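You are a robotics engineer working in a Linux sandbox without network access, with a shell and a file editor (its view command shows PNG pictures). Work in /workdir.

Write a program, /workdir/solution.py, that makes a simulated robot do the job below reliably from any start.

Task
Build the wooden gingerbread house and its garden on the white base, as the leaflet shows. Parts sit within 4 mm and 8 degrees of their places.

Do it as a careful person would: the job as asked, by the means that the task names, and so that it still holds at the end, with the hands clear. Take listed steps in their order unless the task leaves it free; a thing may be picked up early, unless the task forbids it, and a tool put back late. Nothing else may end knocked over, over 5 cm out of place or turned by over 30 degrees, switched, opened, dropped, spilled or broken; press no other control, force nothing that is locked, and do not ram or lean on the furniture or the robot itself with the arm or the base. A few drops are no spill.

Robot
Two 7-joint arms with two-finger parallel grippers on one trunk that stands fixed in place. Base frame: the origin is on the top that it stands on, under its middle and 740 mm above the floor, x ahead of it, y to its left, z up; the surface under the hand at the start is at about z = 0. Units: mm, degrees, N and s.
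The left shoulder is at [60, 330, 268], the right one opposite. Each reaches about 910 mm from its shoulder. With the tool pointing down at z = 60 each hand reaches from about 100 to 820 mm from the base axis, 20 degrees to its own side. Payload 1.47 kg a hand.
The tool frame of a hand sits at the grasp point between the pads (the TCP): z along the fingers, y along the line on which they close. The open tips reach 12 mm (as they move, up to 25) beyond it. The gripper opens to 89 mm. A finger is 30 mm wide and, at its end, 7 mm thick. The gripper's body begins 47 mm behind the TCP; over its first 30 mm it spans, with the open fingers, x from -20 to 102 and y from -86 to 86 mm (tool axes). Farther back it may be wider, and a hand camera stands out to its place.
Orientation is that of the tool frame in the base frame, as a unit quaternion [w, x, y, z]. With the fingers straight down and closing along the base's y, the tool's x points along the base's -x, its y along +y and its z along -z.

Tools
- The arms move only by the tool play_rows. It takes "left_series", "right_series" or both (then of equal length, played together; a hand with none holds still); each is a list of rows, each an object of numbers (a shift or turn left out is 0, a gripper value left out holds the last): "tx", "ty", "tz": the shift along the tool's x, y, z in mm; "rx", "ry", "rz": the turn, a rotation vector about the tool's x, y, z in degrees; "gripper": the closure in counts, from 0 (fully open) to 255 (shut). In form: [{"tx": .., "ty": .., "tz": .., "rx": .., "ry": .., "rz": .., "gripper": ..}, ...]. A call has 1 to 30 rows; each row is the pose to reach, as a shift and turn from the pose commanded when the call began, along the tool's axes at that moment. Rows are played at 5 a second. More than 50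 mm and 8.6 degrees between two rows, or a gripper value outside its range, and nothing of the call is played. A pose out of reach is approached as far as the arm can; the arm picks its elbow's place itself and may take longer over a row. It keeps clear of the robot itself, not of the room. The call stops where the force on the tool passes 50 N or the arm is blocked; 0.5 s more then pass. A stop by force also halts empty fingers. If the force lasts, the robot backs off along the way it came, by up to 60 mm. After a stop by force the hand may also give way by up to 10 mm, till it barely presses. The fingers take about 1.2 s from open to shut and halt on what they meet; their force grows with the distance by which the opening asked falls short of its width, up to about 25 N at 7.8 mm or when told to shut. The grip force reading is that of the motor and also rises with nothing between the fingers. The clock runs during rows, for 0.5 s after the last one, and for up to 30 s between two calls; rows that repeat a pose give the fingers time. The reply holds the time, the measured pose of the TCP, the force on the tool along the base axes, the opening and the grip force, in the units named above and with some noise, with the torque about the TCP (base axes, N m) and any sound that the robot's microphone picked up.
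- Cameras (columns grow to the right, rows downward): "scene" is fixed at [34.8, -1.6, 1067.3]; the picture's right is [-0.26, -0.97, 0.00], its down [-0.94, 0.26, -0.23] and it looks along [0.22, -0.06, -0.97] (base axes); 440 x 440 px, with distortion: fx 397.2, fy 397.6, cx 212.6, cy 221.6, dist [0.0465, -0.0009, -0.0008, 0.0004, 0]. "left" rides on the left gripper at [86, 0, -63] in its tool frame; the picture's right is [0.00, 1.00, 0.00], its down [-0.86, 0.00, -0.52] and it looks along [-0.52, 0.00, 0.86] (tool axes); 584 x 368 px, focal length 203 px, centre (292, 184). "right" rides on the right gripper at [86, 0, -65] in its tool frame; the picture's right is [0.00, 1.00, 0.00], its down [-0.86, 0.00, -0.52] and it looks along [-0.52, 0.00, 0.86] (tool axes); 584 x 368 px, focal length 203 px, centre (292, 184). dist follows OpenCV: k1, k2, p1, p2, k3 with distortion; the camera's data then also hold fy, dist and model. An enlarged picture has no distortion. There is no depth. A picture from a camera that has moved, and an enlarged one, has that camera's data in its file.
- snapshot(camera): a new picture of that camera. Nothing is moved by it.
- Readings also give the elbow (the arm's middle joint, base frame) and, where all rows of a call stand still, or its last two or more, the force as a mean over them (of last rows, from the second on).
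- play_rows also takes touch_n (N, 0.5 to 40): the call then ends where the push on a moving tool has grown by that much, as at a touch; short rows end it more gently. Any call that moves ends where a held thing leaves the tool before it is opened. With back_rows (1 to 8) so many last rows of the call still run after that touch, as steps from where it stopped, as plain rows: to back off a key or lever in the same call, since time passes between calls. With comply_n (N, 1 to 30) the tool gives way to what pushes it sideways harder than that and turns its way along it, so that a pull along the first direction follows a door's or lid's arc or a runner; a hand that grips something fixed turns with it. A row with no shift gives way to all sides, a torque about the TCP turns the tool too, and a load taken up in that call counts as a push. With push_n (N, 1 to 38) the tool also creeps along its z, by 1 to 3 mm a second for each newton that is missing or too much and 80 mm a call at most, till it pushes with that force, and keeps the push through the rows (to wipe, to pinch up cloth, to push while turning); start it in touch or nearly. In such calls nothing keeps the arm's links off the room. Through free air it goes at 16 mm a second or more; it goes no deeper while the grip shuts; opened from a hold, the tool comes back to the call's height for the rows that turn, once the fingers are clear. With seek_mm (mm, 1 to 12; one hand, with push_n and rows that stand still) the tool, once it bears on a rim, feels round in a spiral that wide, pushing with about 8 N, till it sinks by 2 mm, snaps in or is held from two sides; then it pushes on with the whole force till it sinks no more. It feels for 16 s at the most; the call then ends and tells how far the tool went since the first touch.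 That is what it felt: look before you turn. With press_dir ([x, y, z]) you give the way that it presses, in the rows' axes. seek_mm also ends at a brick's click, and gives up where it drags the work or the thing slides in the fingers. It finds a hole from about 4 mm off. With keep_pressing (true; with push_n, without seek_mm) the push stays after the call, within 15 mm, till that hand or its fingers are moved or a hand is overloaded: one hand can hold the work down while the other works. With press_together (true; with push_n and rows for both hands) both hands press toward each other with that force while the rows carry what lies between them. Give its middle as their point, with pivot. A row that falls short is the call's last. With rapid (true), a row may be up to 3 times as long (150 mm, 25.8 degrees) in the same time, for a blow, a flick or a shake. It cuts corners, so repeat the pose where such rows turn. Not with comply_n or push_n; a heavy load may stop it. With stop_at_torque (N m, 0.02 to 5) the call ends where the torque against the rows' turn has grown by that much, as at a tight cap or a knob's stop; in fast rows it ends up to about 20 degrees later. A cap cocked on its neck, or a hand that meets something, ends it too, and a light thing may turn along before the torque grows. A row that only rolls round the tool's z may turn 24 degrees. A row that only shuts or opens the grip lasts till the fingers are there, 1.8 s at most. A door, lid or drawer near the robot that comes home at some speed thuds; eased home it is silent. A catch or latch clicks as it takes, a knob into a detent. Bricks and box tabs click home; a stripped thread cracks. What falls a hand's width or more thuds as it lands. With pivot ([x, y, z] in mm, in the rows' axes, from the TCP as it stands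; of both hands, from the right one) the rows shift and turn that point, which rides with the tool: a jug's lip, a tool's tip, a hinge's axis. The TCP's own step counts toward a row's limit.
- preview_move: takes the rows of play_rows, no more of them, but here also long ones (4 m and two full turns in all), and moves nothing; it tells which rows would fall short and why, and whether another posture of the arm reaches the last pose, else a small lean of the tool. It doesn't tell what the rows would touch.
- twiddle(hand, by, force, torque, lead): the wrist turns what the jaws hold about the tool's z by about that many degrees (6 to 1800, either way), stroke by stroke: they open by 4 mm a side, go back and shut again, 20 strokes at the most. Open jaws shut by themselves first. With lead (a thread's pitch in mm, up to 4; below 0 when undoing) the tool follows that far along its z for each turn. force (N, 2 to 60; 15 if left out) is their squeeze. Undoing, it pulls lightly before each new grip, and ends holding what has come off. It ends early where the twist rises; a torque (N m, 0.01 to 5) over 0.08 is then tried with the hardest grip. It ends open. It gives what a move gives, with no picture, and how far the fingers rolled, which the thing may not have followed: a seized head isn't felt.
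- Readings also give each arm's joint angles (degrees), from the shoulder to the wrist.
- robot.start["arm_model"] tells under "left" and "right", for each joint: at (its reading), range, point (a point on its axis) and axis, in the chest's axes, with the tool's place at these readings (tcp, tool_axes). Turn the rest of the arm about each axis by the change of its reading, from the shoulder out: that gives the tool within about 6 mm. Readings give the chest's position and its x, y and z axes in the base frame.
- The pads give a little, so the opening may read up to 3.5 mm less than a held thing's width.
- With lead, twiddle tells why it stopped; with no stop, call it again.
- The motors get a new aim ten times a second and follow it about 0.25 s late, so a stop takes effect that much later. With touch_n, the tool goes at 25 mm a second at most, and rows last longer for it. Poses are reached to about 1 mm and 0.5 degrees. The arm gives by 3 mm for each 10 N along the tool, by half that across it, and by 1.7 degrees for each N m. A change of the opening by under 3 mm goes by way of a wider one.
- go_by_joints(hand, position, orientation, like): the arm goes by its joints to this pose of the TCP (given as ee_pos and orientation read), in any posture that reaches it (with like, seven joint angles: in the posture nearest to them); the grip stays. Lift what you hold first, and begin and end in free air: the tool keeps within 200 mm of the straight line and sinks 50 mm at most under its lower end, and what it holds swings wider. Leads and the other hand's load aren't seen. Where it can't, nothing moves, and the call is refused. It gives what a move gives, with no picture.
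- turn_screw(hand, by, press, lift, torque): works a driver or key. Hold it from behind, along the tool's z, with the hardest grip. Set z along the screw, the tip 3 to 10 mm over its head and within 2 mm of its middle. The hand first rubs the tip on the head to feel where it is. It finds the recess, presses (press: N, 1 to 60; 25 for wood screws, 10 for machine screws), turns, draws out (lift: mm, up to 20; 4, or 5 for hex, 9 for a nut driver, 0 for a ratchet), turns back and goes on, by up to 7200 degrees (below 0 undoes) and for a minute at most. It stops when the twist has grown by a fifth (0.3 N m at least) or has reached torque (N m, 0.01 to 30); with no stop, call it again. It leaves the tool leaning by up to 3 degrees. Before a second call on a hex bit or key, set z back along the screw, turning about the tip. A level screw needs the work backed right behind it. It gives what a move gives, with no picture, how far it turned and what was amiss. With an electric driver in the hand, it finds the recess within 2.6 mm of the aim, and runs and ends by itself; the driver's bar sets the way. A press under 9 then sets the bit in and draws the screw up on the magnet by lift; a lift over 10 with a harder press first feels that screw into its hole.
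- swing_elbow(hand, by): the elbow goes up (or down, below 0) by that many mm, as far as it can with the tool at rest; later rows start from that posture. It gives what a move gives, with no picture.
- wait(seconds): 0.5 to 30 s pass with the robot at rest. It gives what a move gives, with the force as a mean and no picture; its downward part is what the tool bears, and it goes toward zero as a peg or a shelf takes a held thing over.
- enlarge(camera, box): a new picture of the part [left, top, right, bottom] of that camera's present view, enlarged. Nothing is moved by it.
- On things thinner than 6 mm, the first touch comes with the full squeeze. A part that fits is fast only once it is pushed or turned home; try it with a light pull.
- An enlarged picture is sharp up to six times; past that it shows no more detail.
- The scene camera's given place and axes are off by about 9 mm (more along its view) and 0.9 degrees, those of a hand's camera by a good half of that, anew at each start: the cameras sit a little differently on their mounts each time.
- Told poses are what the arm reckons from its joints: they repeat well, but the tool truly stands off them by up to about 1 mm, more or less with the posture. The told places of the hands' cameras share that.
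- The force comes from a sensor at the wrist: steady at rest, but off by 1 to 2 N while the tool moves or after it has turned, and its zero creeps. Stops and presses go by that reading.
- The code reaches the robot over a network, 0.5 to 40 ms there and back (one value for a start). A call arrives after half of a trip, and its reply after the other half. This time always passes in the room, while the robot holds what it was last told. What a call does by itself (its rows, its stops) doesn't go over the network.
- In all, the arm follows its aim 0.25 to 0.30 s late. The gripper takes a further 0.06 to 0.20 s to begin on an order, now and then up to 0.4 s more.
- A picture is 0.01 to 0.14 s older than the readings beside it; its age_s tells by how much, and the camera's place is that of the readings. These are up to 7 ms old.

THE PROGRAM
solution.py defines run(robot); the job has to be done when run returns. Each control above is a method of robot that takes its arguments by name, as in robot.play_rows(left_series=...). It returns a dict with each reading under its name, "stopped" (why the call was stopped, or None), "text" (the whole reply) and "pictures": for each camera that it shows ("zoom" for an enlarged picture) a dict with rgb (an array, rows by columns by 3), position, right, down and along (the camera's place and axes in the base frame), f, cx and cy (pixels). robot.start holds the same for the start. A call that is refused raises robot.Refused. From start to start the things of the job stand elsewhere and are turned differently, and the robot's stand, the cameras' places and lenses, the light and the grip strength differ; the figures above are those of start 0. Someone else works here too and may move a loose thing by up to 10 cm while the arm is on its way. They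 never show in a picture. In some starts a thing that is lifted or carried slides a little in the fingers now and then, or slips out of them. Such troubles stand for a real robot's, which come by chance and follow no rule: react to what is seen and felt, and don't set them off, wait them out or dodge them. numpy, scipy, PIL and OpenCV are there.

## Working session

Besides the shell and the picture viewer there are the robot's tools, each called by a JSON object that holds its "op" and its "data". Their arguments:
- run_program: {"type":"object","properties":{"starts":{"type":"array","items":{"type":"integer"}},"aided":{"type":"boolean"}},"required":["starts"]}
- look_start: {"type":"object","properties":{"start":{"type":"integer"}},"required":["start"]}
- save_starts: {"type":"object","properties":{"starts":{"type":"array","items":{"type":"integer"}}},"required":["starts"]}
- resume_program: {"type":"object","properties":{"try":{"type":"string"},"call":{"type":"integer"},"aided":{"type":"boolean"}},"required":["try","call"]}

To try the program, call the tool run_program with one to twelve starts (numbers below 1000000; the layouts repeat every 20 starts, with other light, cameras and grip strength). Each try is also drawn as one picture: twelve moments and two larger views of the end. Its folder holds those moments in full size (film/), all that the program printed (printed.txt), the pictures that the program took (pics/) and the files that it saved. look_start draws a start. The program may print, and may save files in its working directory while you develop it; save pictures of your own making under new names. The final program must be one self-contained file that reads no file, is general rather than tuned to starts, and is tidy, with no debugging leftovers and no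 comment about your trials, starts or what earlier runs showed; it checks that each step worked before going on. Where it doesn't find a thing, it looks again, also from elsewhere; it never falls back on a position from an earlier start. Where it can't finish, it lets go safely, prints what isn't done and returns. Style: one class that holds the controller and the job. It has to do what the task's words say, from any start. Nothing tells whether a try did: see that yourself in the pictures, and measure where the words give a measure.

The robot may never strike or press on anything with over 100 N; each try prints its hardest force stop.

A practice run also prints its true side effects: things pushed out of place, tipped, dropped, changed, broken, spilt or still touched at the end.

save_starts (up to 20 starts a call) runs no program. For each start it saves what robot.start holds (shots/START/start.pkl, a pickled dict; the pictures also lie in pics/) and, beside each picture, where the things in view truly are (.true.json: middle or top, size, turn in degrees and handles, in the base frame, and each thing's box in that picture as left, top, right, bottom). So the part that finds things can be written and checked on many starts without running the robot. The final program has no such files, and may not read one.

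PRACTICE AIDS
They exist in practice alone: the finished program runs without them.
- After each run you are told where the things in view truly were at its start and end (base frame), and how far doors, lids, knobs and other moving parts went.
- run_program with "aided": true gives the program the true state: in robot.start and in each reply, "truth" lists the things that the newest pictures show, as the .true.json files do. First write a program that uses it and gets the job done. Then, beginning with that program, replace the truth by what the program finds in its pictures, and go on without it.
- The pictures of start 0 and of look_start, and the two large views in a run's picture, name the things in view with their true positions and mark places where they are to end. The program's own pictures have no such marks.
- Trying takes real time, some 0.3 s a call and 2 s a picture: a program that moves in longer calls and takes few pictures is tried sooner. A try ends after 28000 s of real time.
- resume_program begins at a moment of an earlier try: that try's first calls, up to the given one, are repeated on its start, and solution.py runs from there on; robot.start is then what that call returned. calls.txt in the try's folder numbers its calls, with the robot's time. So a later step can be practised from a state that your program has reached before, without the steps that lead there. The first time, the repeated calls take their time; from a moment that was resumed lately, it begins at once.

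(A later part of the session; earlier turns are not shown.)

```bash
cd /workdir && sed -n 830,1220p solution.py
```

```text
               edgewise(0, 49.8, 54), edgewise(0, 40.1, 80.3, slope=90)],
    "tree base": [pinch(0, 54, 8, 12, tilts=LEANS), pinch(14, 14, 8, 12), edgewise(0, 8, 64), edgewise(0, 0, 40),
                  edgewise(0, 33, 66, slope=90)],
    "tree top": [pinch(0, 68, 8, 10.5, tilts=LEANS), pinch(17, 12, 8, 12), edgewise(0, 4, 63.8),
                 edgewise(0, 41, 82, slope=90), edgewise(3.7, 10.3, 60, slope=20)],
    "roof panel": [pinch(0, 13, 19.2, 4.6, heading=heading, tilts=LEANS) for heading in range(0, 180, 30)]
                  + [pinch(x, 3, 6, 12, y=y, heading=90, slope=90) for x, y in ((37, 0), (0, 52))],
    "ridge": [pinch(0, 6, 36, 3.6, heading=90, tilts=range(-45, 46, 15)), pinch(0, 6, 36, 3.6, y=42, heading=90),
              pinch(0, 30, 8.1, 6.5, tilts=LEANS), pinch(0, 30, 8.1, 6.5, heading=90, tilts=LEANS),
              pinch(10, 10.8, 21.6, 12, y=42, heading=90, slope=90)],
    "chimney": [pinch(0, 19, 22, 11, tilts=range(-90, 91, 15)), pinch(0, -6, 22, 9)],
    "candy post": [pinch(0, 48.5, 21.7, 10, tilts=range(-75, 76, 15)), pinch(0, 16, 8, 7)],
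}


@functools.lru_cache
def holds_of(kind, firm, cant=0):
    """Ways to hold a part, either firmly for seating it or just to hand it over: a list for each direction of the tool.

    The hand may be canted toward one finger, to reach into a corner.
    """
    directions = []
    for each in PINCHES[kind]:
        for tilt, roll in itertools.product(*((each.tilts, [0]) if firm else (range(0, 360, 15), (0, 180)))):
            options = []
            for aside, share in itertools.product((0, 6, -6, 12, -12) if firm else (0, 7, -7, 13, -13), (1, .55, .25)):
                depth = share * each.depth + each.width / 2 * np.sin(np.radians(abs(cant)))
                pose = (each.pose @ turn("y", tilt) @ turn("x", 180 + cant) @ turn("z", roll)
                        @ shift(aside, 0, depth - tip_reach(each.width)))
                openings = [opening for opening in np.minimum(each.width + np.array([20, 9, 2.2]), 88.7)
                            if gripper_gap(pose, opening, CLOUDS[kind], table=False) > (1.2 if firm else .3)]
                cost = (2 * abs(aside) + 4 * (1 - share) * each.depth
                        + (1.5 * abs(tilt) if firm else length(each.pose[:3, 3] - MIDDLES[kind]) / 2))
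                if openings:
                    options.append(SimpleNamespace(cost=cost, pose=pose, width=each.width, openings=openings[:2],
                                                   direction=(id(each), tilt, cant, roll)))
            if options:
                directions.append(sorted(options, key=cost_of))
    return sorted(directions, key=lambda options: options[0].cost)


def leave_room(one, other, twin):
    """Whether two hands can come to and leave these holds on one part, the second hold being on a twin pose of it."""
    relative = inverse(one.pose) @ twin @ other.pose
    return relative[2, 2] < .6 and all(
        gripper_gap(pose @ shift(z=-back), opening, gripper_cloud(still.width), table=False) > 3.5
        for pose, moving, still in ((relative, other, one), (inverse(relative), one, other))
        for back, opening in [(0, moving.width)] + [(back, moving.openings[-1]) for back in (0, 25, 50, 80)])


def cost_of(choice):
    return choice.cost


# The length of each part's way home from where it may first touch.
WAYS = {"side wall": 12, "gable wall": 76, "door": 12, "figure": 12, "tree base": 12, "tree top": 54, "roof panel": 14,
        "ridge": 15, "chimney": 14.4, "candy post": 12}
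HOVER, STAND_OFF, LIFT = 10, 75, 45
TOLERANCE = (4, 8)  # mm and degrees
ATTEMPTS = 8  # for each step
PECKS = np.array([(0, 0), (1, 0), (-1, 0), (0, 1), (0, -1), (1, 1), (-1, -1), (1, -1), (-1, 1)], float)  # round a seat


class GingerbreadBuilder:
    """Drives the two arms and their cameras, and builds the house. A step that fails raises RuntimeError."""

    def __init__(self, robot):
        self.robot = robot
        self.reading, self.tool, self.held = {}, {}, dict.fromkeys(HANDS)
        self.note(robot.start)
        self.aim, self.trail, self.barred = dict(self.tool), {hand: [] for hand in HANDS}, {hand: [] for hand in HANDS}
        self.at_rest = True
        self.limits = np.array(robot.start["arm_model"]["right"]["range"])
        self.limits[[3, 5], 0] = 34, -14  # the elbow is never quite stretched, nor the wrist bent far backward
        self.mount = {hand: inverse(self.tool[hand]) @ camera_pose(robot.start["pictures"][hand]) for hand in HANDS}
        self.balance = {hand: np.array([.93, 1, 1.08], np.float32) for hand in HANDS}
        self.things, self.doubted, self.base, self.surveyed, self.base_lost = [], [], None, False, False
        self.front_limit, self.left_limit, self.right_limit = 700.0, 495.0, -450.0
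        self.random = np.random.default_rng(0)

    # ------------------------------------------------------------ readings

    def note(self, reply):
        """Takes the readings of a reply, and notices when a part has slipped out. Returns why the call stopped, or None."""
        self.reading.update(reply)
        for hand in HANDS:
            self.tool[hand] = shift(*reply[hand + "_ee_pos"])
            self.tool[hand][:3, :3] = Rotation.from_quat(np.roll(reply[hand + "_orientation"], -1)).as_matrix()
        for hand, part in self.held.items():
            if part:
                part.pose = self.tool[hand] @ part.in_hand
            if part and self.opening(hand) < 2:
                self.held[hand], self.aim[hand] = None, self.tool[hand]
                self.lose(part)
                raise RuntimeError(f"the {part.kind} slipped out of the fingers")
        if "left the tool" in (reply["stopped"] or ""):
            self.note(self.robot.wait(seconds=1.5))  # empty fingers shut in this time
        return reply["stopped"]

    @staticmethod
    def lose(part):
        part.last_place, part.pose = middle_of(part), None

    def posture(self, hand):
        return np.array(self.reading[hand + "_joint angles"], float)

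    def opening(self, hand):
        return float(np.clip(self.reading[hand + "_width"], 0, 89))

    def rest(self):
        if not self.at_rest:
            self.note(self.robot.wait(seconds=.5))
            self.at_rest = True

    def picture(self, hand, points=None, box=None):
        """A view from a hand's camera, enlarged to show these points or this box of pixels."""
        self.rest()
        whole = self.robot.start["pictures"][hand]
        size = np.array(whole["rgb"].shape[1::-1])
        if points is not None:
            expected = SimpleNamespace(pose=self.tool[hand] @ self.mount[hand], focal=whole["f"], centre=size / 2)
            places = np.clip(project(expected, points)[0], 0, size)
            half = size / 2 * np.clip((np.ptp(places, axis=0) / size).max() + .04, 1 / 6, 1)
            middle = np.clip((places.min(0) + places.max(0)) / 2, half, size - half)
            box = np.r_[middle - half, middle + half].round(2).tolist()
        if box is None:
            return self.view_of(hand, self.robot.snapshot(camera=hand)["pictures"][hand])
        return self.view_of(hand, self.robot.enlarge(camera=hand, box=box)["pictures"]["zoom"])

    def view_of(self, hand, picture):
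        boxes = [(self.tool[each], middle, half + .8) for each in HANDS
                 for middle, half in list(zip(*gripper_boxes(self.opening(each))))[:-2 if each == hand else None]]
        balls = [np.c_[arm_at(each, self.posture(each))[1][0], RADII][~ON_TOOL] for each in HANDS]
        return SimpleNamespace(
            hand=hand, whole=picture["f"] < 1.01 * self.robot.start["pictures"][hand]["f"], tool=self.tool[hand],
            pose=self.tool[hand] @ self.mount[hand], focal=picture["f"], balance=self.balance[hand],
            centre=np.array([picture["cx"], picture["cy"]]) - .5, size=np.array(picture["rgb"].shape[1::-1]),
            image=cv2.GaussianBlur(np.asarray(picture["rgb"], np.float32), (0, 0), .7), balls=np.vstack(balls + [MAST]),
            robot=joined(*[moved(dict(triangles=CUBE["triangles"] * half + middle, facing=CUBE["facing"]), pose)
                           for pose, middle, half in boxes], MAST_FOOT))

    # ------------------------------------------------------------ straight moves

    def play(self, hand, poses, **options):
        """Moves the tool through these poses. Returns why it was stopped, or None."""
        begin, self.at_rest = inverse(self.aim[hand]), False
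        rows = [dict(zip(("tx", "ty", "tz", "rx", "ry", "rz"), steps(begin @ pose).tolist())) for pose in poses[:30]]
        stopped = self.note(self.robot.play_rows(**{hand + "_series": rows}, **options))
        self.aim[hand] = poses[len(rows) - 1]
        if stopped or length((self.aim[hand] - self.tool[hand])[:3, 3]) > 10:
            self.aim[hand] = self.tool[hand]
            stopped = stopped or "the arm fell short"
        return stopped if stopped or len(poses) <= 30 else self.play(hand, poses[30:], **options)

    def move(self, hand, *goals, pace=20.0, **options):
        """Moves in straight lines through some poses, by at most `pace` mm a row."""
        poses = [self.aim[hand]]
        for goal in goals:
            way = steps(inverse(poses[-1]) @ goal)
            count = int(max(length(way[:3]) / pace, length(way[3:]) / 8)) + 1
            poses += [poses[-1] @ nudge(way * (k + 1) / count) for k in range(count)]
        return self.play(hand, poses[1:], **options)

    def grip(self, hand, opening):
        """Sets the fingers to an opening in mm; 0 shuts them with full force."""
        counts = round(float(np.interp(opening, (0, 8, 30, 66.9, 88.7), (255, 231, 170, 64, 0))))
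        self.note(self.robot.play_rows(**{hand + "_series": [{"gripper": counts}] * 2}))

    # ------------------------------------------------------------ postures and long moves

    def known(self, *without):
        """The things whose place is known."""
        return [thing for thing in self.things if thing.pose is not None and not any(thing is each for each in without)]

    def obstacles(self, *without):
        """A tree of points on the foot of the robot's mast and on the known things. A post that may topple gets a wide berth."""
        clouds = [carry(thing.pose, CLOUDS[thing.kind]) for thing in self.known(*without)]
        clouds += [carry(thing.pose, CLOUDS[thing.kind] * (1.5, 1.5, 1.1)) for thing in self.known(*without)
                   if thing.kind == "candy post" and thing.goal is None and thing.pose[2, 2] > .9]
        return cKDTree(np.vstack([MAST_FOOT["edge"], MAST_FOOT["skin"], *clouds]))

    def room_gap(self, hand, balls):
        """For rows of an arm's balls, the least gap to the walls ahead and on the left, the household things on the right
        (a slope covers them), the robot's trunk and the arm itself."""
        return np.min([self.front_limit - (balls[..., 0] + RADII).max(1), self.left_limit - (balls[..., 1] + RADII).max(1),
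                       ((balls - (0, self.right_limit, 0)) @ unit((0, .8, 1)) - RADII)[:, 8:].min(1),
                       gap_between(balls * MIRROR[hand], RADII, TRUNK[:, :3], TRUNK[:, 3]),
                       gap_between(balls[:, -12:], RADII[-12:], balls[:, :7], RADII[:7]) + 10], 0)

    def rate_postures(self, hand, pose, tree):
        """The postures that reach a pose safely, and how awkward each is."""
        postures = postures_for(hand, pose)
        slack = np.minimum(postures - self.limits[:, 0], self.limits[:, 1] - postures).min(1, initial=99)
        chosen = (slack > 2) & (abs(postures[:, [0, 2, 4]]) < [150, 105, 125]).all(1)
        if not chosen.any() or crowds_column(hand, pose):
            return postures[:0], slack[:0]
        postures, balls = postures[chosen], arm_at(hand, postures[chosen])[1]
        wrist = tree.query(balls[:, -12:-6], distance_upper_bound=100)[0] - RADII[-12:-6]
        gap = np.minimum(self.room_gap(hand, balls), wrist.min(1))
        strain = np.c_[12 - slack[chosen], 45 - gap, -90 - postures[:, 0], -55 - postures[:, 1], postures[:, 1] - 55,
                       75 - postures[:, 3], postures[:, 3] - 150, np.minimum(22 - postures[:, 5], 30),
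                       45 - gap_between(balls * MIRROR[hand], RADII, SWEEP, 125)]
        cost = abs(postures) @ [0, 0, .3, 0, .2, 0, .05] + np.maximum(strain, 0) @ [3, 2, 1, 1, 4, 1.5, 1.5, 2, 3]
        return postures[gap > 12], cost[gap > 12]

    def choose_posture(self, hand, poses, tree):
        """The cost and the posture at the first of some poses, from which straight moves reach the others."""
        postures, cost = self.rate_postures(hand, poses[0], tree)
        for pose in poses[1:]:
            later, later_cost = self.rate_postures(hand, pose, tree) if len(postures) else (postures, cost)
            change = length((postures[:, None] - later) * [.6, 1, .6, 1, 1, 1, 1])
            cost = cost + np.where(change < 60, later_cost + 2 * np.maximum(change - 25, 0), np.inf).min(1, initial=np.inf)
        change = abs(postures - self.posture(hand))
        cost = cost + .08 * change.max(1, initial=0) + .04 * change.sum(1)
        cost = cost + 80 * sum(length(postures - each) < 45 for each in self.barred[hand])
        return (cost.min(), postures[cost.argmin()]) if np.isfinite(cost).any() else (np.inf, None)

    def way_is_free(self, hand, start, end, tree):
        """Whether the way by the joints keeps clear of everything. Near its ends it need be no clearer than they are."""
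        poses, balls = arm_at(hand, np.linspace(start, end, int(abs(end - start).max() / 2.5) + 8))
        track, part = poses[:, :3, 3], self.held[hand]
        swerve = length(track - np.linspace(track[0], track[-1], len(track))).max()
        if swerve > 160 or track[:, 2].min() < track[[0, -1], 2].min() - 35:
            return False
        cloud = np.vstack([gripper_cloud(self.opening(hand)), *([carry(part.in_hand, CLOUDS[part.kind])] if part else [])])
        points, links = thinned(cloud, 13) @ poses[:, :3, :3].transpose(0, 2, 1) + track[:, None], balls[:, 8:-6]
        gaps = [(np.minimum(points[..., 2].min(1), (links[..., 2] - RADII[8:-6]).min(1)), 85), (self.room_gap(hand, balls), 18),
                (gap_between(balls, RADII, arm_at(OTHER[hand], self.posture(OTHER[hand]))[1], RADII), 25),
                ((tree.query(links, distance_upper_bound=90)[0] - RADII[8:-6]).min(1), 30)]
        if any(gap.min() < min(wanted, gap[0] - 3, max(gap[-1] - 3, 0)) for gap, wanted in gaps):
            return False
        wanted = np.min([tree.query(each, distance_upper_bound=35)[0].min() - 3 + .15 * length((points - each)[..., :2])
                         for each in points[[0, -1]]], 0, initial=32)
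        return all((tree.query(each, distance_upper_bound=32)[0] >= gap).all() for each, gap in zip(points, wanted))

    def stops_between(self, hand, start, end, tree):
        """Postures that may serve on the way: some at random, the latest ones, and some that keep the tool level or raise it."""
        middle = np.array([(start[0] + start[2] + end[0] + end[2]) / 2, -8, 0, 105, 0, 83, (start[6] + end[6]) / 2])
        stops = list(np.clip(middle + self.random.normal(size=(24, 7)) * (30, 15, 15, 15, 20, 30, 50), *(.95 * self.limits.T)))
        stops += self.trail[hand][-6:]
        postures = np.linspace(start, end, 5)
        poses = arm_at(hand, postures)[0]
        for posture, pose, height in zip(postures, poses, np.linspace(*poses[[0, -1], 2, 3], 5)):
            for level in np.unique(np.minimum(height + np.array([0, 50, 110, 180]), 450)):
                options, cost = self.rate_postures(hand, shift(z=level - pose[2, 3]) @ pose, tree)
                stops += [options[np.argmin(cost + length(options - posture))]] if len(options) else []
        return [stop for stop in stops if self.is_clear(hand, stop, tree)]

    def is_clear(self, hand, posture, tree):
        """Whether the arm, and what it holds, has room round it in this posture."""
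        ([pose], balls), part = arm_at(hand, posture), self.held[hand]
        if part and tree.query(carry(pose @ part.in_hand, CLOUDS[part.kind]))[0].min() < 35:
            return False
        return min(self.room_gap(hand, balls)[0], (tree.query(balls[0, 8:])[0] - RADII[8:]).min()) > 18

    def find_way(self, hand, end, refused=()):
        """The shortest free chain of postures that leads to this one, or None. A load is carried low."""
        start, tree = self.posture(hand), self.obstacles(self.held[hand])
        stops = np.array([start, end, *self.stops_between(hand, start, end, tree)])
        ways, reached = [(0, [0])], set()
        while ways:
            cost, way = heapq.heappop(ways)
            leg = stops[way[-2:]]
            if way[-1] in reached or way[1:] and (any(abs(leg - each).max() < 12 for each in refused)
                                                  or not self.way_is_free(hand, *leg, tree)):
                continue
            if way[-1] == 1:
                return list(stops[way[1:]])
            reached.add(way[-1])
            heights = arm_at(hand, (stops + leg[-1]) / 2)[0][:, 2, 3] if self.held[hand] else 0
            for index, effort in enumerate(25 + length(stops - leg[-1]) * (1 + (heights / 300) ** 2)):
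                heapq.heappush(ways, (cost + effort, way + [index]))
        return None

    def follow(self, hand, way):
        """Goes through a chain of postures. Returns the leg that the robot refused, if any, in a list."""
        for posture in way:
            pose, self.at_rest = arm_at(hand, posture)[0][0], False
            try:
                stopped = self.note(self.robot.go_by_joints(
                    hand=hand, position=pose[:3, 3].tolist(), like=posture.tolist(),
                    orientation=np.roll(Rotation.from_matrix(pose[:3, :3]).as_quat(), 1).tolist()))
            except self.robot.Refused:
                return [np.array([self.posture(hand), posture])]
            self.aim[hand] = self.tool[hand] if stopped else pose
            if stopped:
                raise RuntimeError(stopped)
            self.trail[hand].append(posture)
        return []

    def make_room(self, hand, postures, wanted):
        """Swings the other arm aside if it is idle, and too near these postures of this one or crossed with them."""
        other, (poses, balls), tree = OTHER[hand], arm_at(hand, postures), self.obstacles()

        def gap_to(posture):
            [pose], others = arm_at(other, posture)
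            crossing = ((poses[:, 1, 3] - pose[1, 3]) * MIRROR[hand][1]).max()
            return min(gap_between(balls, RADII, others, RADII).min(), wanted + 40, wanted + 20 - crossing)

        present = gap_to(self.posture(other))
        if present > wanted or self.held[other]:
            return
        spots = [np.array([swing, shoulder, 0, elbow, 0, nod, self.posture(other)[6]])
                 for shoulder, elbow, nod in ((-15, 118, 77), (-35, 118, 25), (-55, 125, 40)) for swing in range(10, -61, -10)]
        for spot in sorted(spots, key=lambda each: -gap_to(each)):
            way = gap_to(spot) > present + 5 and self.is_clear(other, spot, tree) and self.find_way(other, spot)
            if way and not self.follow(other, way):
                return

    def arrives(self, hand, posture):
        """Goes to a posture by a free way. Returns whether there was one."""
        refused = []
        for wanted in (40, 90, 160, 160):
            self.make_room(hand, np.linspace(self.posture(hand), posture, 9)[1:], wanted)
            way = self.find_way(hand, posture, refused)
            leg = self.follow(hand, way) if way else []
            if way and not leg:
                return True
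            refused += leg
            if not way and wanted > 40 and self.tool[hand][2, 3] < 230:
                self.move(hand, shift(z=60) @ self.aim[hand], pace=5, touch_n=6)
        self.barred[hand].append(posture)
        return False

    def travel(self, hand, posture):
        if not self.arrives(hand, posture):
            raise RuntimeError(f"there is no free way for the {hand} arm")

    def posture_for(self, hand, poses, part):
        posture = self.choose_posture(hand, poses, self.obstacles(part))[1]
        if posture is None:
            raise RuntimeError(f"the {hand} arm doesn't reach there")
        return posture

    def go(self, hand, *poses):
        """Goes by the joints to the first pose, in a posture from which straight moves reach the others."""
        self.travel(hand, self.posture_for(hand, poses, self.held[hand]))

    # ------------------------------------------------------------ finding things

    def scenery(self, *without):
        return [moved(SHAPES[thing.kind], thing.pose) for thing in self.known(*without)]

    def discover(self, kind, views):
        """Fits for the unknown things of this kind that rest in a usual way in the views, the best first."""
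        shape, others = LOOKS[kind], self.scenery()
        floors = () if kind in FURNITURE else ("rack", "tray") if kind == "ridge" else ("rack", "tray", "base")
        solid_things = [thing for thing in self.known() if thing.kind not in floors]
        taken = [carry(thing.pose, CLOUDS[thing.kind]) for thing in solid_things]
        yaws = (-120, -60) if kind == "leaflet" else (0, 360)
        seeds = [(score, pose @ rest, view) for view in views if view.whole for rest in RESTS[kind]
                 for score, pose in search(view, moved(shape, rest), taken, yaws, self.right_limit - 50)]
        fits = []
        for _, pose, view in sorted(seeds, key=lambda seed: -seed[0])[:4 if kind in FURNITURE else 30]:
            about = shift(*carry(pose, shape["edge"].mean(0)))
            if kind in FURNITURE:
                rough = fit_shape(shape, pose, [view], others, (14, 14, 2, .3, .3, 5), about, 120)
                fits += [fit_shape(shape, each, [view], others, (6, 6, 4, .4, .4, 3), about) for each in (pose, rough.pose)]
            else:
                ray = unit(view.pose[:3, 3] - about[:3, 3])
                about = about @ spin(np.degrees(np.cross((0, 0, 1), ray)))
                fits.append(fit_shape(shape, shift(*4 * ray) @ pose, views, others, (3, 3, 12, 8, 8, 8), about))
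        found = []
        for fit in sorted((as_finding(fit, kind) for fit in fits), key=score_of, reverse=True):
            if all(overlap(fit, each) < .3 for each in found + solid_things):
                found.append(fit)
        return found

    def fit_anyhow(self, kind, views, middle, reach, guesses=()):
        """The best fit for an unknown part that lies in any way within reach of a point, or about as guessed."""
        parts, others = [thing for thing in self.known() if thing.kind not in FURNITURE], self.scenery()

        def polished(pose):
            for spread, starts in (((4, 4, 6, 6, 6, 6), 60), ((2, 2, 2, 3, 3, 3), 24)):
                fit = fit_shape(SHAPES[kind], pose, views, others, spread, shift(*carry(pose, MIDDLES[kind])), starts)
                pose = fit.pose
            fit = as_finding(fit, kind)
            fit.score *= all(overlap(fit, thing) < .5 for thing in self.known() if thing.kind in (kind, "base", *PLATES))
            fit.score *= np.interp(carry(pose, HULLS[kind])[:, 2].min(), (-28, -3), (0, 1))  # nothing lies within the table
            return fit

        showing = [view for view in views if view.whole or in_sight(view, middle + CORNERS * reach, []).mean() > .4]
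        poses = [*guesses, *tumble(kind, showing, [carry(part.pose, HULLS[part.kind]) for part in parts], middle, reach)]
        fits = sorted(map(polished, poses), key=score_of)[-3:]
        fits += [polished(levelled(fit.pose, PINCHES[kind][0].pose[:3, 3])) for fit in fits]
        return max(fits, key=score_of)

    def add(self, kind, pose):
        self.things.append(SimpleNamespace(kind=kind, pose=pose, last_place=None, in_hand=None, as_gripped=None, goal=None,
                                           tried=[], least_score=SURE))
        return self.things[-1]
```

```bash
cd /workdir && sed -n 1220,1560p solution.py
```

```text
        return self.things[-1]

    def look_down(self, hand, x, y, z, yaw=None):
        """Brings the hand over a place, with its camera ahead or turned by `yaw` from outward. Returns whether it got there."""
        outward = np.degrees(np.arctan2(y - SHOULDER[1] * MIRROR[hand][1], x - SHOULDER[0]))
        pose, tree = shift(x, y, z) @ turn("z", 0 if yaw is None else outward + yaw) @ DOWN, self.obstacles()
        cost, posture = self.choose_posture(hand, [pose], tree)
        return cost < 200 and self.is_clear(hand, posture, tree) and self.arrives(hand, posture)

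    def overview(self, x, y, height=360, hands=None):
        """Views of the table from as nearly over a place as a hand gets: a whole picture and its middle in four enlarged ones."""
        for share, hand in itertools.product((0, .2, .4, .6), hands or handiest(x, y)):
            if self.look_down(hand, x + share * (360 - x), y * (1 - share / 2), height):
                return [self.picture(hand)] + [self.picture(hand, box=[left, top, left + 260, top + 164])
                                               for left in (32, 292) for top in (0, 150)]
        return []

    def close_view(self, hand, thing, margin=1.2):
        self.rest()
        return self.picture(hand, carry(thing.pose, MIDDLES[thing.kind] + (HULLS[thing.kind] - MIDDLES[thing.kind]) * margin))

    def look_round(self, thing, *others):
        """Close views of a thing with some room round it, and of others, from two sides above it."""
        (x, y, z), points = middle_of(thing), self.obstacles().data
        height = points[length(points[:, :2] - (x, y)) < 120, 2].max(initial=z + 50) + 70
        room = (carry(thing.pose, HULLS[thing.kind])[:, None] + 18 * CORNERS).reshape(-1, 3)
        for share, hand in itertools.product((0, .3, .6), handiest(x, y)):
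            views = []
            for yaw in (-50, 50, 130, -130):
                if self.look_down(hand, x + share * (360 - x), y * (1 - share / 2), height + 100 * share, yaw):
                    views += [self.close_view(hand, each, 1.1) for each in others] + [self.picture(hand, room)]
                if len(views) > len(others) + 1:
                    return views
        return []

    def calibrate(self, hand):
        """Finds how the camera sits on the hand, from views of the base, which lies flat on the table."""
        sightings, middle = [], self.base.pose[:3, 3]
        places = [middle + share * ((380, -200, 0) * MIRROR[hand] - middle) for share in (0, .2, .4)]
        for yaw in (-135, -45, 45, 135):
            if not any(self.look_down(hand, *place[:2], 240, yaw) for place in places):
                continue
            view = self.close_view(hand, self.base, 1.1)
            fit = fit_shape(SHAPES["base"], self.base.pose, [view], [], (9, 9, 6, .6, .6, 1.5), self.base.pose)
            fit = fit_shape(SHAPES["base"], fit.pose, [view], [], (2, 2, 3, .6, .6, .5), fit.pose)
            if fit.score > .5:
                weight = np.linalg.inv(np.linalg.cholesky(fit.doubt + np.diag([.1, .1, .1, .04, .04, .04]) ** 2))
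                sightings.append((view.pose, inverse(view.pose) @ fit.pose, weight))

        def base_pose(guess):
            return flat(self.base.pose) @ nudge(guess[6:])

        def misses(guess):
            return np.concatenate([weight @ steps(inverse(base_pose(guess)) @ told @ nudge(guess[:6]) @ seen)
                                   for told, seen, weight in sightings]
                                  + [guess / (4, 4, 6, .4, .4, .4, 99, 99, .7, .15, .15, 99)])

        solution = least_squares(misses, np.zeros(12))
        if len(sightings) < 2 or abs(solution.fun).max() > 6:
            raise RuntimeError("the views of the base don't agree")
        self.mount[hand], self.base.pose = self.mount[hand] @ nudge(solution.x[:6]), base_pose(solution.x)

    def find_furniture(self, kind, views):
        """Finds one of the large things in these views, or else in new ones. A doubtful fit is the last choice."""
        fits = []
        for index, views in enumerate(itertools.chain([views], (self.overview(x, y) for x, y, _ in LOOKOUTS))):
            fits = sorted(fits + self.discover(kind, views), key=score_of, reverse=True)
            if fits and fits[0].score > max(.5 - .05 * index, .25):
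                return self.add(kind, flat(fits[0].pose))
        raise RuntimeError(f"the {kind} can't be found")

    def survey(self):
        """Finds what stands on the table, and calibrates both cameras on the way."""
        self.things, views = [], {}
        for hand, sides in (("right", (-110, -400)), ("left", (40, 330))):
            self.grip(hand, 89)
            views[hand] = [view for y in sides for view in self.overview(400, y, hands=[hand])]
            self.balance[hand][:] = white_balance(views[hand][0].image)
        middle = views["right"][:5] + views["left"][:5]
        self.base = self.find_furniture("base", middle)
        self.front_limit = np.clip(self.find_furniture("leaflet", middle).pose[0, 3] + 222, 700, 755)
        for hand in HANDS:
            self.calibrate(hand)
            for view in views[hand]:
                view.pose = view.tool @ self.mount[hand]
        rack = self.find_furniture("rack", views["left"])
        self.left_limit, self.right_limit = max(self.left_limit, rack.pose[1, 3] + 250), rack.pose[1, 3] - 850
        for kind, pose in RACK:
            self.add(kind, rack.pose @ pose)
        self.find_tray(views["right"])
        loose = views["right"] + views["left"][:5]
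        for kind in ("roof panel", "ridge", "candy post", "chimney"):
            fits = [fit for fit in self.discover(kind, loose) if fit.score > .15]
            for fit in (fits + [None] * 2)[:sum(each == kind for each, _ in STEPS)]:
                if fit and len(RESTS[kind]) > 1:  # a small part may lie otherwise than it first seemed
                    fit = max(fit, self.fit_anyhow(kind, loose, middle_of(fit), (20, 20, 25)), key=score_of)
                part = self.add(kind, fit and fit.pose)
                if fit and fit.score < SURE:
                    self.lose(part)
        self.surveyed, self.base.last_place = True, middle_of(self.base)
        for part in self.things:
            if part.pose is None:
                self.find(part)

    def find_tray(self, views):
        """Finds the board that the roof's parts came on. It only matters as an obstacle."""
        seeds = palest_boards(views[0], [carry(thing.pose, CLOUDS[thing.kind]) for thing in self.known()])
        fits = [fit_shape(SHAPES["tray"], pose, views, self.scenery(), (8, 8, 1, .2, .2, 2), pose) for pose in seeds]
        fit = max(fits, key=score_of)
        if fit.score > .2:
            self.add("tray", flat(fit.pose))

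    def find_base(self):
        """Finds the base again, with all that is built on it."""
        built = [(thing, inverse(self.base.pose) @ thing.pose) for thing in self.built()]
        shape, others = joined(*[moved(SHAPES[thing.kind], pose) for thing, pose in built]), self.scenery(*self.built())
        for x, y, _ in [self.base.pose[:3, 3] + (40, 0, 0), *LOOKOUTS[:3]]:
            views = self.overview(max(x, 240), y)
            seeds = [shift(*aside) @ self.base.pose for aside in itertools.product(range(-100, 101, 25), repeat=2)]
            seeds += [pose for view in views[:1] for _, pose in search(view, LOOKS["base"], [], (0, 360), self.right_limit)]
            for spread, count in (((10, 10, 1, .2, .2, 6), 1), ((4, 4, 2, .3, .3, 2), 5)):
                fits = sorted((fit_shape(shape, flat(pose), views[:count], others, spread, pose) for pose in seeds), key=score_of)
                seeds = [fit.pose for fit in fits[-5:]]
            if fits[-1].score > .45:
                for thing, pose in built:
                    thing.pose = flat(fits[-1].pose) @ pose
                self.base_lost = False
                return
        raise RuntimeError("the base can't be found")

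    def traces_of(self, part):
        """Fits that may be a lost part: first from round the place where it was last seen, then from all over the table."""
        last = LOOKOUTS[0] if part.last_place is None else part.last_place
        for x, y, z in [last, *sorted(LOOKOUTS, key=lambda place: length(place - last))]:
            views, top = self.overview(max(x + 20, 240), y, 310), max(z, 80)
            if views:
                yield self.fit_anyhow(part.kind, views, np.array([x, y, top / 2]), (150, 150, top / 2))
                yield from self.discover(part.kind, views)[:1]

    def find(self, part):
        """Looks for a lost part, and makes sure of it from close by. A doubtful fit is taken only if no better one turns up."""
        fits = []
        for index, trace in enumerate(self.traces_of(part)):
            fresh = trace.score > .3 and all(length(middle_of(trace) - middle_of(fit)) > 15 for fit in fits)
            views = fresh and self.look_round(trace)
            if views:
                guesses = [shift(rise / 2, 0, rise) @ trace.pose for rise in (-10, 0, 10)]
                fits.append(self.fit_anyhow(part.kind, views, middle_of(trace), (25, 25, 40), guesses))
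            best = max(fits, key=score_of, default=None)
            if best and best.score > max(.65 - .025 * index, .42):
                part.pose, part.least_score = best.pose, min(SURE, .7 * best.score)
                if part.tried and length(middle_of(part) - part.last_place) > 8:
                    part.tried = []
                return
        raise RuntimeError(f"a {part.kind} can't be found")

    # ------------------------------------------------------------ planning

    def station(self, hand, hold, site):
        """The best way to reach a hold on a part at a site, in any of its poses that look the same; or None."""
        options = []
        for index, twin in enumerate(SYMMETRIES[site.kind]):
            tool, key = site.pose @ twin @ hold.pose, (hand, index, hold.direction)
            if tool[2, 2] > -.35 or site.costs.get(key) == np.inf or gripper_gap(tool, hold.width, site.near) < 1.2:
                continue
            hover = (shift(*site.pose[:3, 2] * (WAYS[site.kind] + HOVER)) if site.placing else shift(z=14)) @ tool
            gaps = {opening: min(gripper_gap(pose, opening, site.near) for pose in (tool, tool @ shift(z=-35), hover))
                    for opening in ([min(hold.width + 7, hold.openings[0])] if site.placing else hold.openings)}
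            opening = max(gaps, key=lambda each: round(min(gaps[each], 4)) if gaps[each] > 1.2 else 0)
            if gaps[opening] < 1.2:
                continue
            if site.placing:
                poses = [shift(z=30) @ hover @ shift(z=-30), tool, tool @ shift(z=-55)]
            else:
                poses = [tool @ shift(z=-STAND_OFF), tool, shift(z=LIFT) @ tool]
            if min(gripper_gap(pose, opening, site.near) for pose in poses[::2]) < 4.5:
                continue
            if site.costs.get(key, np.inf) > 200:  # holds in one direction are about as easy to reach, unless they are hard to
                failures = sum(hand == each and angle_between(tool, pose) < 20 for each, pose in site.tried)
                site.costs[key] = self.choose_posture(hand, poses, site.tree)[0] + 60 * failures ** 2
            cost = (site.costs[key] / 3 + 10 * max(5 - gaps[opening], 0) + max(hold.width + 20 - opening, 0)
                    + 60 * (1 + tool[2, 2]) + hold.cost / 2)
            options.append(SimpleNamespace(cost=cost, hand=hand, hold=hold, pose=site.pose @ twin, poses=poses, opening=opening))
        return min((option for option in options if option.cost < np.inf), key=cost_of, default=None)

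    def site(self, part, pose, placing):
        tree = self.obstacles(part)
        if part.kind == "candy post":
            pose = pose @ turn("z", np.degrees(np.arctan2(pose[2, 1], pose[2, 0])))
        return SimpleNamespace(kind=part.kind, pose=pose, placing=placing, tried=part.tried, tree=tree, costs={},
                               near=tree.data[length(tree.data - pose[:3, 3]) < 260])

    def stations(self, site, firm, cant=0):
        """The ways to pick or place a part at a site: all with firm holds, or the best for each direction of the tool."""
        found = []
        for options, hand in itertools.product(holds_of(site.kind, firm, cant), HANDS):
            found += itertools.islice(filter(None, (self.station(hand, hold, site) for hold in options)), None if firm else 1)
        return found

    def meeting(self, site, giver, given, taken):
        """Where a part can go from one hand's hold to a hold of the other hand; or None."""
        twin = next((twin for twin in SYMMETRIES[site.kind] if leave_room(given, taken, twin)), None)
        if twin is None:
            return None
        taker, one, other = OTHER[giver], given.pose, twin @ taken.pose
        across = unit(one[:3, 2] - other[:3, 2]) * MIRROR[giver][1]
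        ahead = unit(np.cross(one[:3, 2] + other[:3, 2] - .01 * one[:3, 0], across))
        level = np.eye(4)
        level[:3, :3] = ahead, across, np.cross(ahead, across)
        hands = thinned(np.vstack([carry(hold @ shift(z=-back), gripper_cloud(60))
                                   for hold in (one, other) for back in (0, 45, 90, 130)]), 15)
        for z, pitch, y, x in itertools.product((150, 220, 300), (0, -30, 30, -60), (0, -120, 120), (380, 270)):
            pose = shift(x, y, z) @ turn("y", pitch) @ level @ shift(*-MIDDLES[site.kind])
            if site.tree.query(carry(pose, HULLS[site.kind]))[0].min() < 70 or site.tree.query(carry(pose, hands))[0].min() < 30:
                continue
            giver_poses, poses = [pose @ one, pose @ one @ shift(z=-110)], [pose @ other @ shift(z=-130), pose @ other]
            (giver_cost, giving), (cost, taking) = (self.choose_posture(*each, site.tree)
                                                    for each in ((giver, giver_poses), (taker, poses)))
            if (max(giver_cost, cost) < 200
                    and self.is_clear(giver, giving, site.tree) and self.is_clear(taker, taking, site.tree)
                    and gap_between(arm_at(giver, giving)[1], RADII, arm_at(taker, taking)[1], RADII)[0] > 20):
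                return SimpleNamespace(hand=taker, hold=taken, pose=pose @ twin, poses=poses, opening=taken.openings[-1],
                                       giver_poses=giver_poses)
        return None

    def plan(self, part, goal):
        """The easiest way to take a part to a goal, or None. Holds that failed on it come last.

        The stations are the pick, any meetings of the hands, and the placing.
        """
        self.right_limit = min(self.right_limit, part.pose[1, 3] - 70)
        source = self.site(part, unsunk(part, self.obstacles(part).data), placing=False)
        target, direct = self.site(part, goal, placing=True), None
        for options, hand in itertools.product(holds_of(part.kind, True), HANDS):
            for hold in options:
                place = not (direct and hold.cost > direct.cost - 40) and self.station(hand, hold, target)
                pick = place and self.station(hand, hold, source)
                if pick and not (direct and direct.cost < pick.cost + place.cost):
                    direct = SimpleNamespace(cost=pick.cost + place.cost, part=part, stations=[pick, place])
        if direct and direct.cost < 400:
            return direct
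        places = sorted(self.stations(target, firm=True), key=cost_of)
        for (cheapest, dearest), cant in itertools.product(((0, 190), (190, np.inf)), (0, 10, -10, 20, -20)) if places else ():
            picks = sorted(self.stations(source, False, cant) + ([] if cant else self.stations(source, firm=True)), key=cost_of)
            stations = self.relay([pick for pick in picks if cheapest <= pick.cost < dearest], places, target)
            if stations:
                return SimpleNamespace(cost=400 * (len(stations) - 2) + stations[0].cost, part=part, stations=stations)
        return direct

    def relay(self, picks, places, site):
        """One of these picks and one of these placings, with one or two meetings of the hands between them; or None."""
        for pick, place in sorted(itertools.product(picks, places), key=lambda pair: pair[0].cost + pair[1].cost):
            meeting = pick.hand != place.hand and self.meeting(site, pick.hand, pick.hold, place.hold)
            if meeting:
                return [pick, meeting, place]
        for pick, (between, *_) in itertools.product(picks[:8], holds_of(site.kind, False)):
            there = self.meeting(site, pick.hand, pick.hold, between)
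            for place in [place for place in places if there and place.hand == pick.hand][:10]:
                back = self.meeting(site, there.hand, between, place.hold)
                if back:
                    return [pick, there, back, place]
        return None

    def ways_out(self, part):
        """Strokes that would drag a part toward open ground, the best first: a spot on the part, and a shift."""
        tree, middle = self.obstacles(part), middle_of(part)
        shape = moved(SHAPES[part.kind], unsunk(part, tree.data))
        top, above, ways = shape["skin"][shape["outward"][:, 2] > .3], middle + np.outer((10, 25, 60), (0, 0, 1)), []
        for yaw in range(0, 360, 20):
            ways += itertools.takewhile(lambda way: tree.query(shape["edge"] + way + (0, 0, 4))[0].min() > 1.5,
                                        [turn("z", yaw)[:3, 0] * distance for distance in range(10, 71, 5)])
        ways = [way for way in ways if length(way) > 22 and length((middle + way - (340, 0, 0)) / (230, 600, np.inf)) < 1]
        ways.sort(key=lambda way: self.random.normal(0, .2) - np.log(tree.query(above + way)[0].clip(1, 80)).sum())
        return [(top[length(top - top.mean(0)).argmin()], way) for way in ways[:12]]

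    def ways_back(self):
        """Strokes that would pull a base that was moved toward where it first stood."""
        way = self.base.last_place - middle_of(self.base)
        way = unit(way) * min(length(way), 40)
        spots = carry(self.base.pose, [(x, y, 22) for x in (-110, -55, 0, 55, 110) for y in (-85, -30, 20, 85)])
        spots = sorted(spots, key=lambda spot: -unit(spot - middle_of(self.base)) @ way)
        return [(spot, way) for spot in spots[:4] if length(way) > 10]

    def fingerings(self, thing, strokes):
        """Ways to make these strokes on a thing with shut fingers: a hand, its pose on the thing, and the shift."""
        site = self.site(thing, thing.pose, placing=False)
        turnings = [turn("z", side) @ turn("y", lean) @ turn("z", yaw) @ DOWN
                    for lean in (0, 20, 35) for side in range(0, 360 if lean else 1, 45) for yaw in range(0, 360, 30)]
        for (spot, way), turning in itertools.product(strokes, turnings):
            tool = shift(*spot) @ turning @ shift(z=-tip_reach(0))
            poses = [tool @ shift(z=-STAND_OFF), tool, shift(*way / 2) @ tool, shift(*way) @ tool]
            if all(gripper_gap(pose, 0, site.near) > 3 for pose in poses):
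                yield from ((hand, tool, way) for hand in handiest(*spot[:2])
                            if self.choose_posture(hand, poses, site.tree)[0] < 700)

    # ------------------------------------------------------------ measuring

    def refit(self, thing, views, spread, starts=24, pose=None, about=None):
        """Fits a thing anew in these views, from its known pose or a given one."""
        pose = thing.pose if pose is None else pose
        about = pose @ shift(*MIDDLES[thing.kind]) if about is None else about
        fit = fit_shape(SHAPES[thing.kind], pose, views, self.scenery(thing), spread, about, starts)
        fit.kind = thing.kind
        return fit

    def put(self, part, pose):
        """Takes note of a part's pose, also within the hand that holds it."""
        part.pose = pose
        for hand in HANDS:
            if self.held[hand] is part:
                part.in_hand = inverse(self.tool[hand]) @ pose

    def measure_hold(self, hand, views=()):
        """Measures how the held part sits in the fingers. The more it seems to have moved, the better that has to fit."""
        part = self.held[hand]
        views, tool = [self.close_view(hand, part, 1.4), *views], self.tool[hand]
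        falling = tool @ shift(z=12) @ turn("y", np.degrees(np.arctan2(-tool[2, 0], -tool[2, 2])))
        gripped = tool @ part.as_gripped
        fits = [self.refit(part, views, spread, starts, pose, falling) for pose, spread, starts in (
            (gripped, (.5, .5, .4, .4, .6, .4), 24), (gripped, (3, 1, 5, .5, 1, .5), 100), (gripped, (4, .7, 5, .5, 12, .5), 300),
            (shift(*3 * falling[:3, 2]) @ part.pose, (.7, .5, 6, .4, 1.5, .4), 100))]
        handicaps = [np.minimum(misfit(part.kind, fit.pose, gripped) * (.015, .035), (.06, .28)).sum() for fit in fits]
        best = fits[np.argmax(np.subtract([fit.score for fit in fits], handicaps))]
        if best.score < .2 and best.points > 60:
            raise RuntimeError(f"the {part.kind} has shifted too far in the fingers")
        if best.score > .35:
            self.put(part, best.pose)
        return views

    def built(self):
        return [self.base] + [thing for thing in self.things if thing.goal is not None]

    def find_site(self, anchors, views):
        """Measures where the base and what is built on it stand, by these of their things."""
        shape = joined(*[moved(SHAPES[thing.kind], inverse(self.base.pose) @ thing.pose) for thing in anchors])
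        about = shift(*np.mean([thing.pose[:3, 3] for thing in anchors], 0) - self.base.pose[:3, 3]) @ self.base.pose
        fit = fit_shape(shape, self.base.pose, views, self.scenery(*anchors), (2.5, 2.5, 1.5, .3, .3, .8), about)
        if fit.score < .4:
            self.base_lost = True
            raise RuntimeError("the base isn't where it was")
        change = fit.pose @ inverse(self.base.pose)
```

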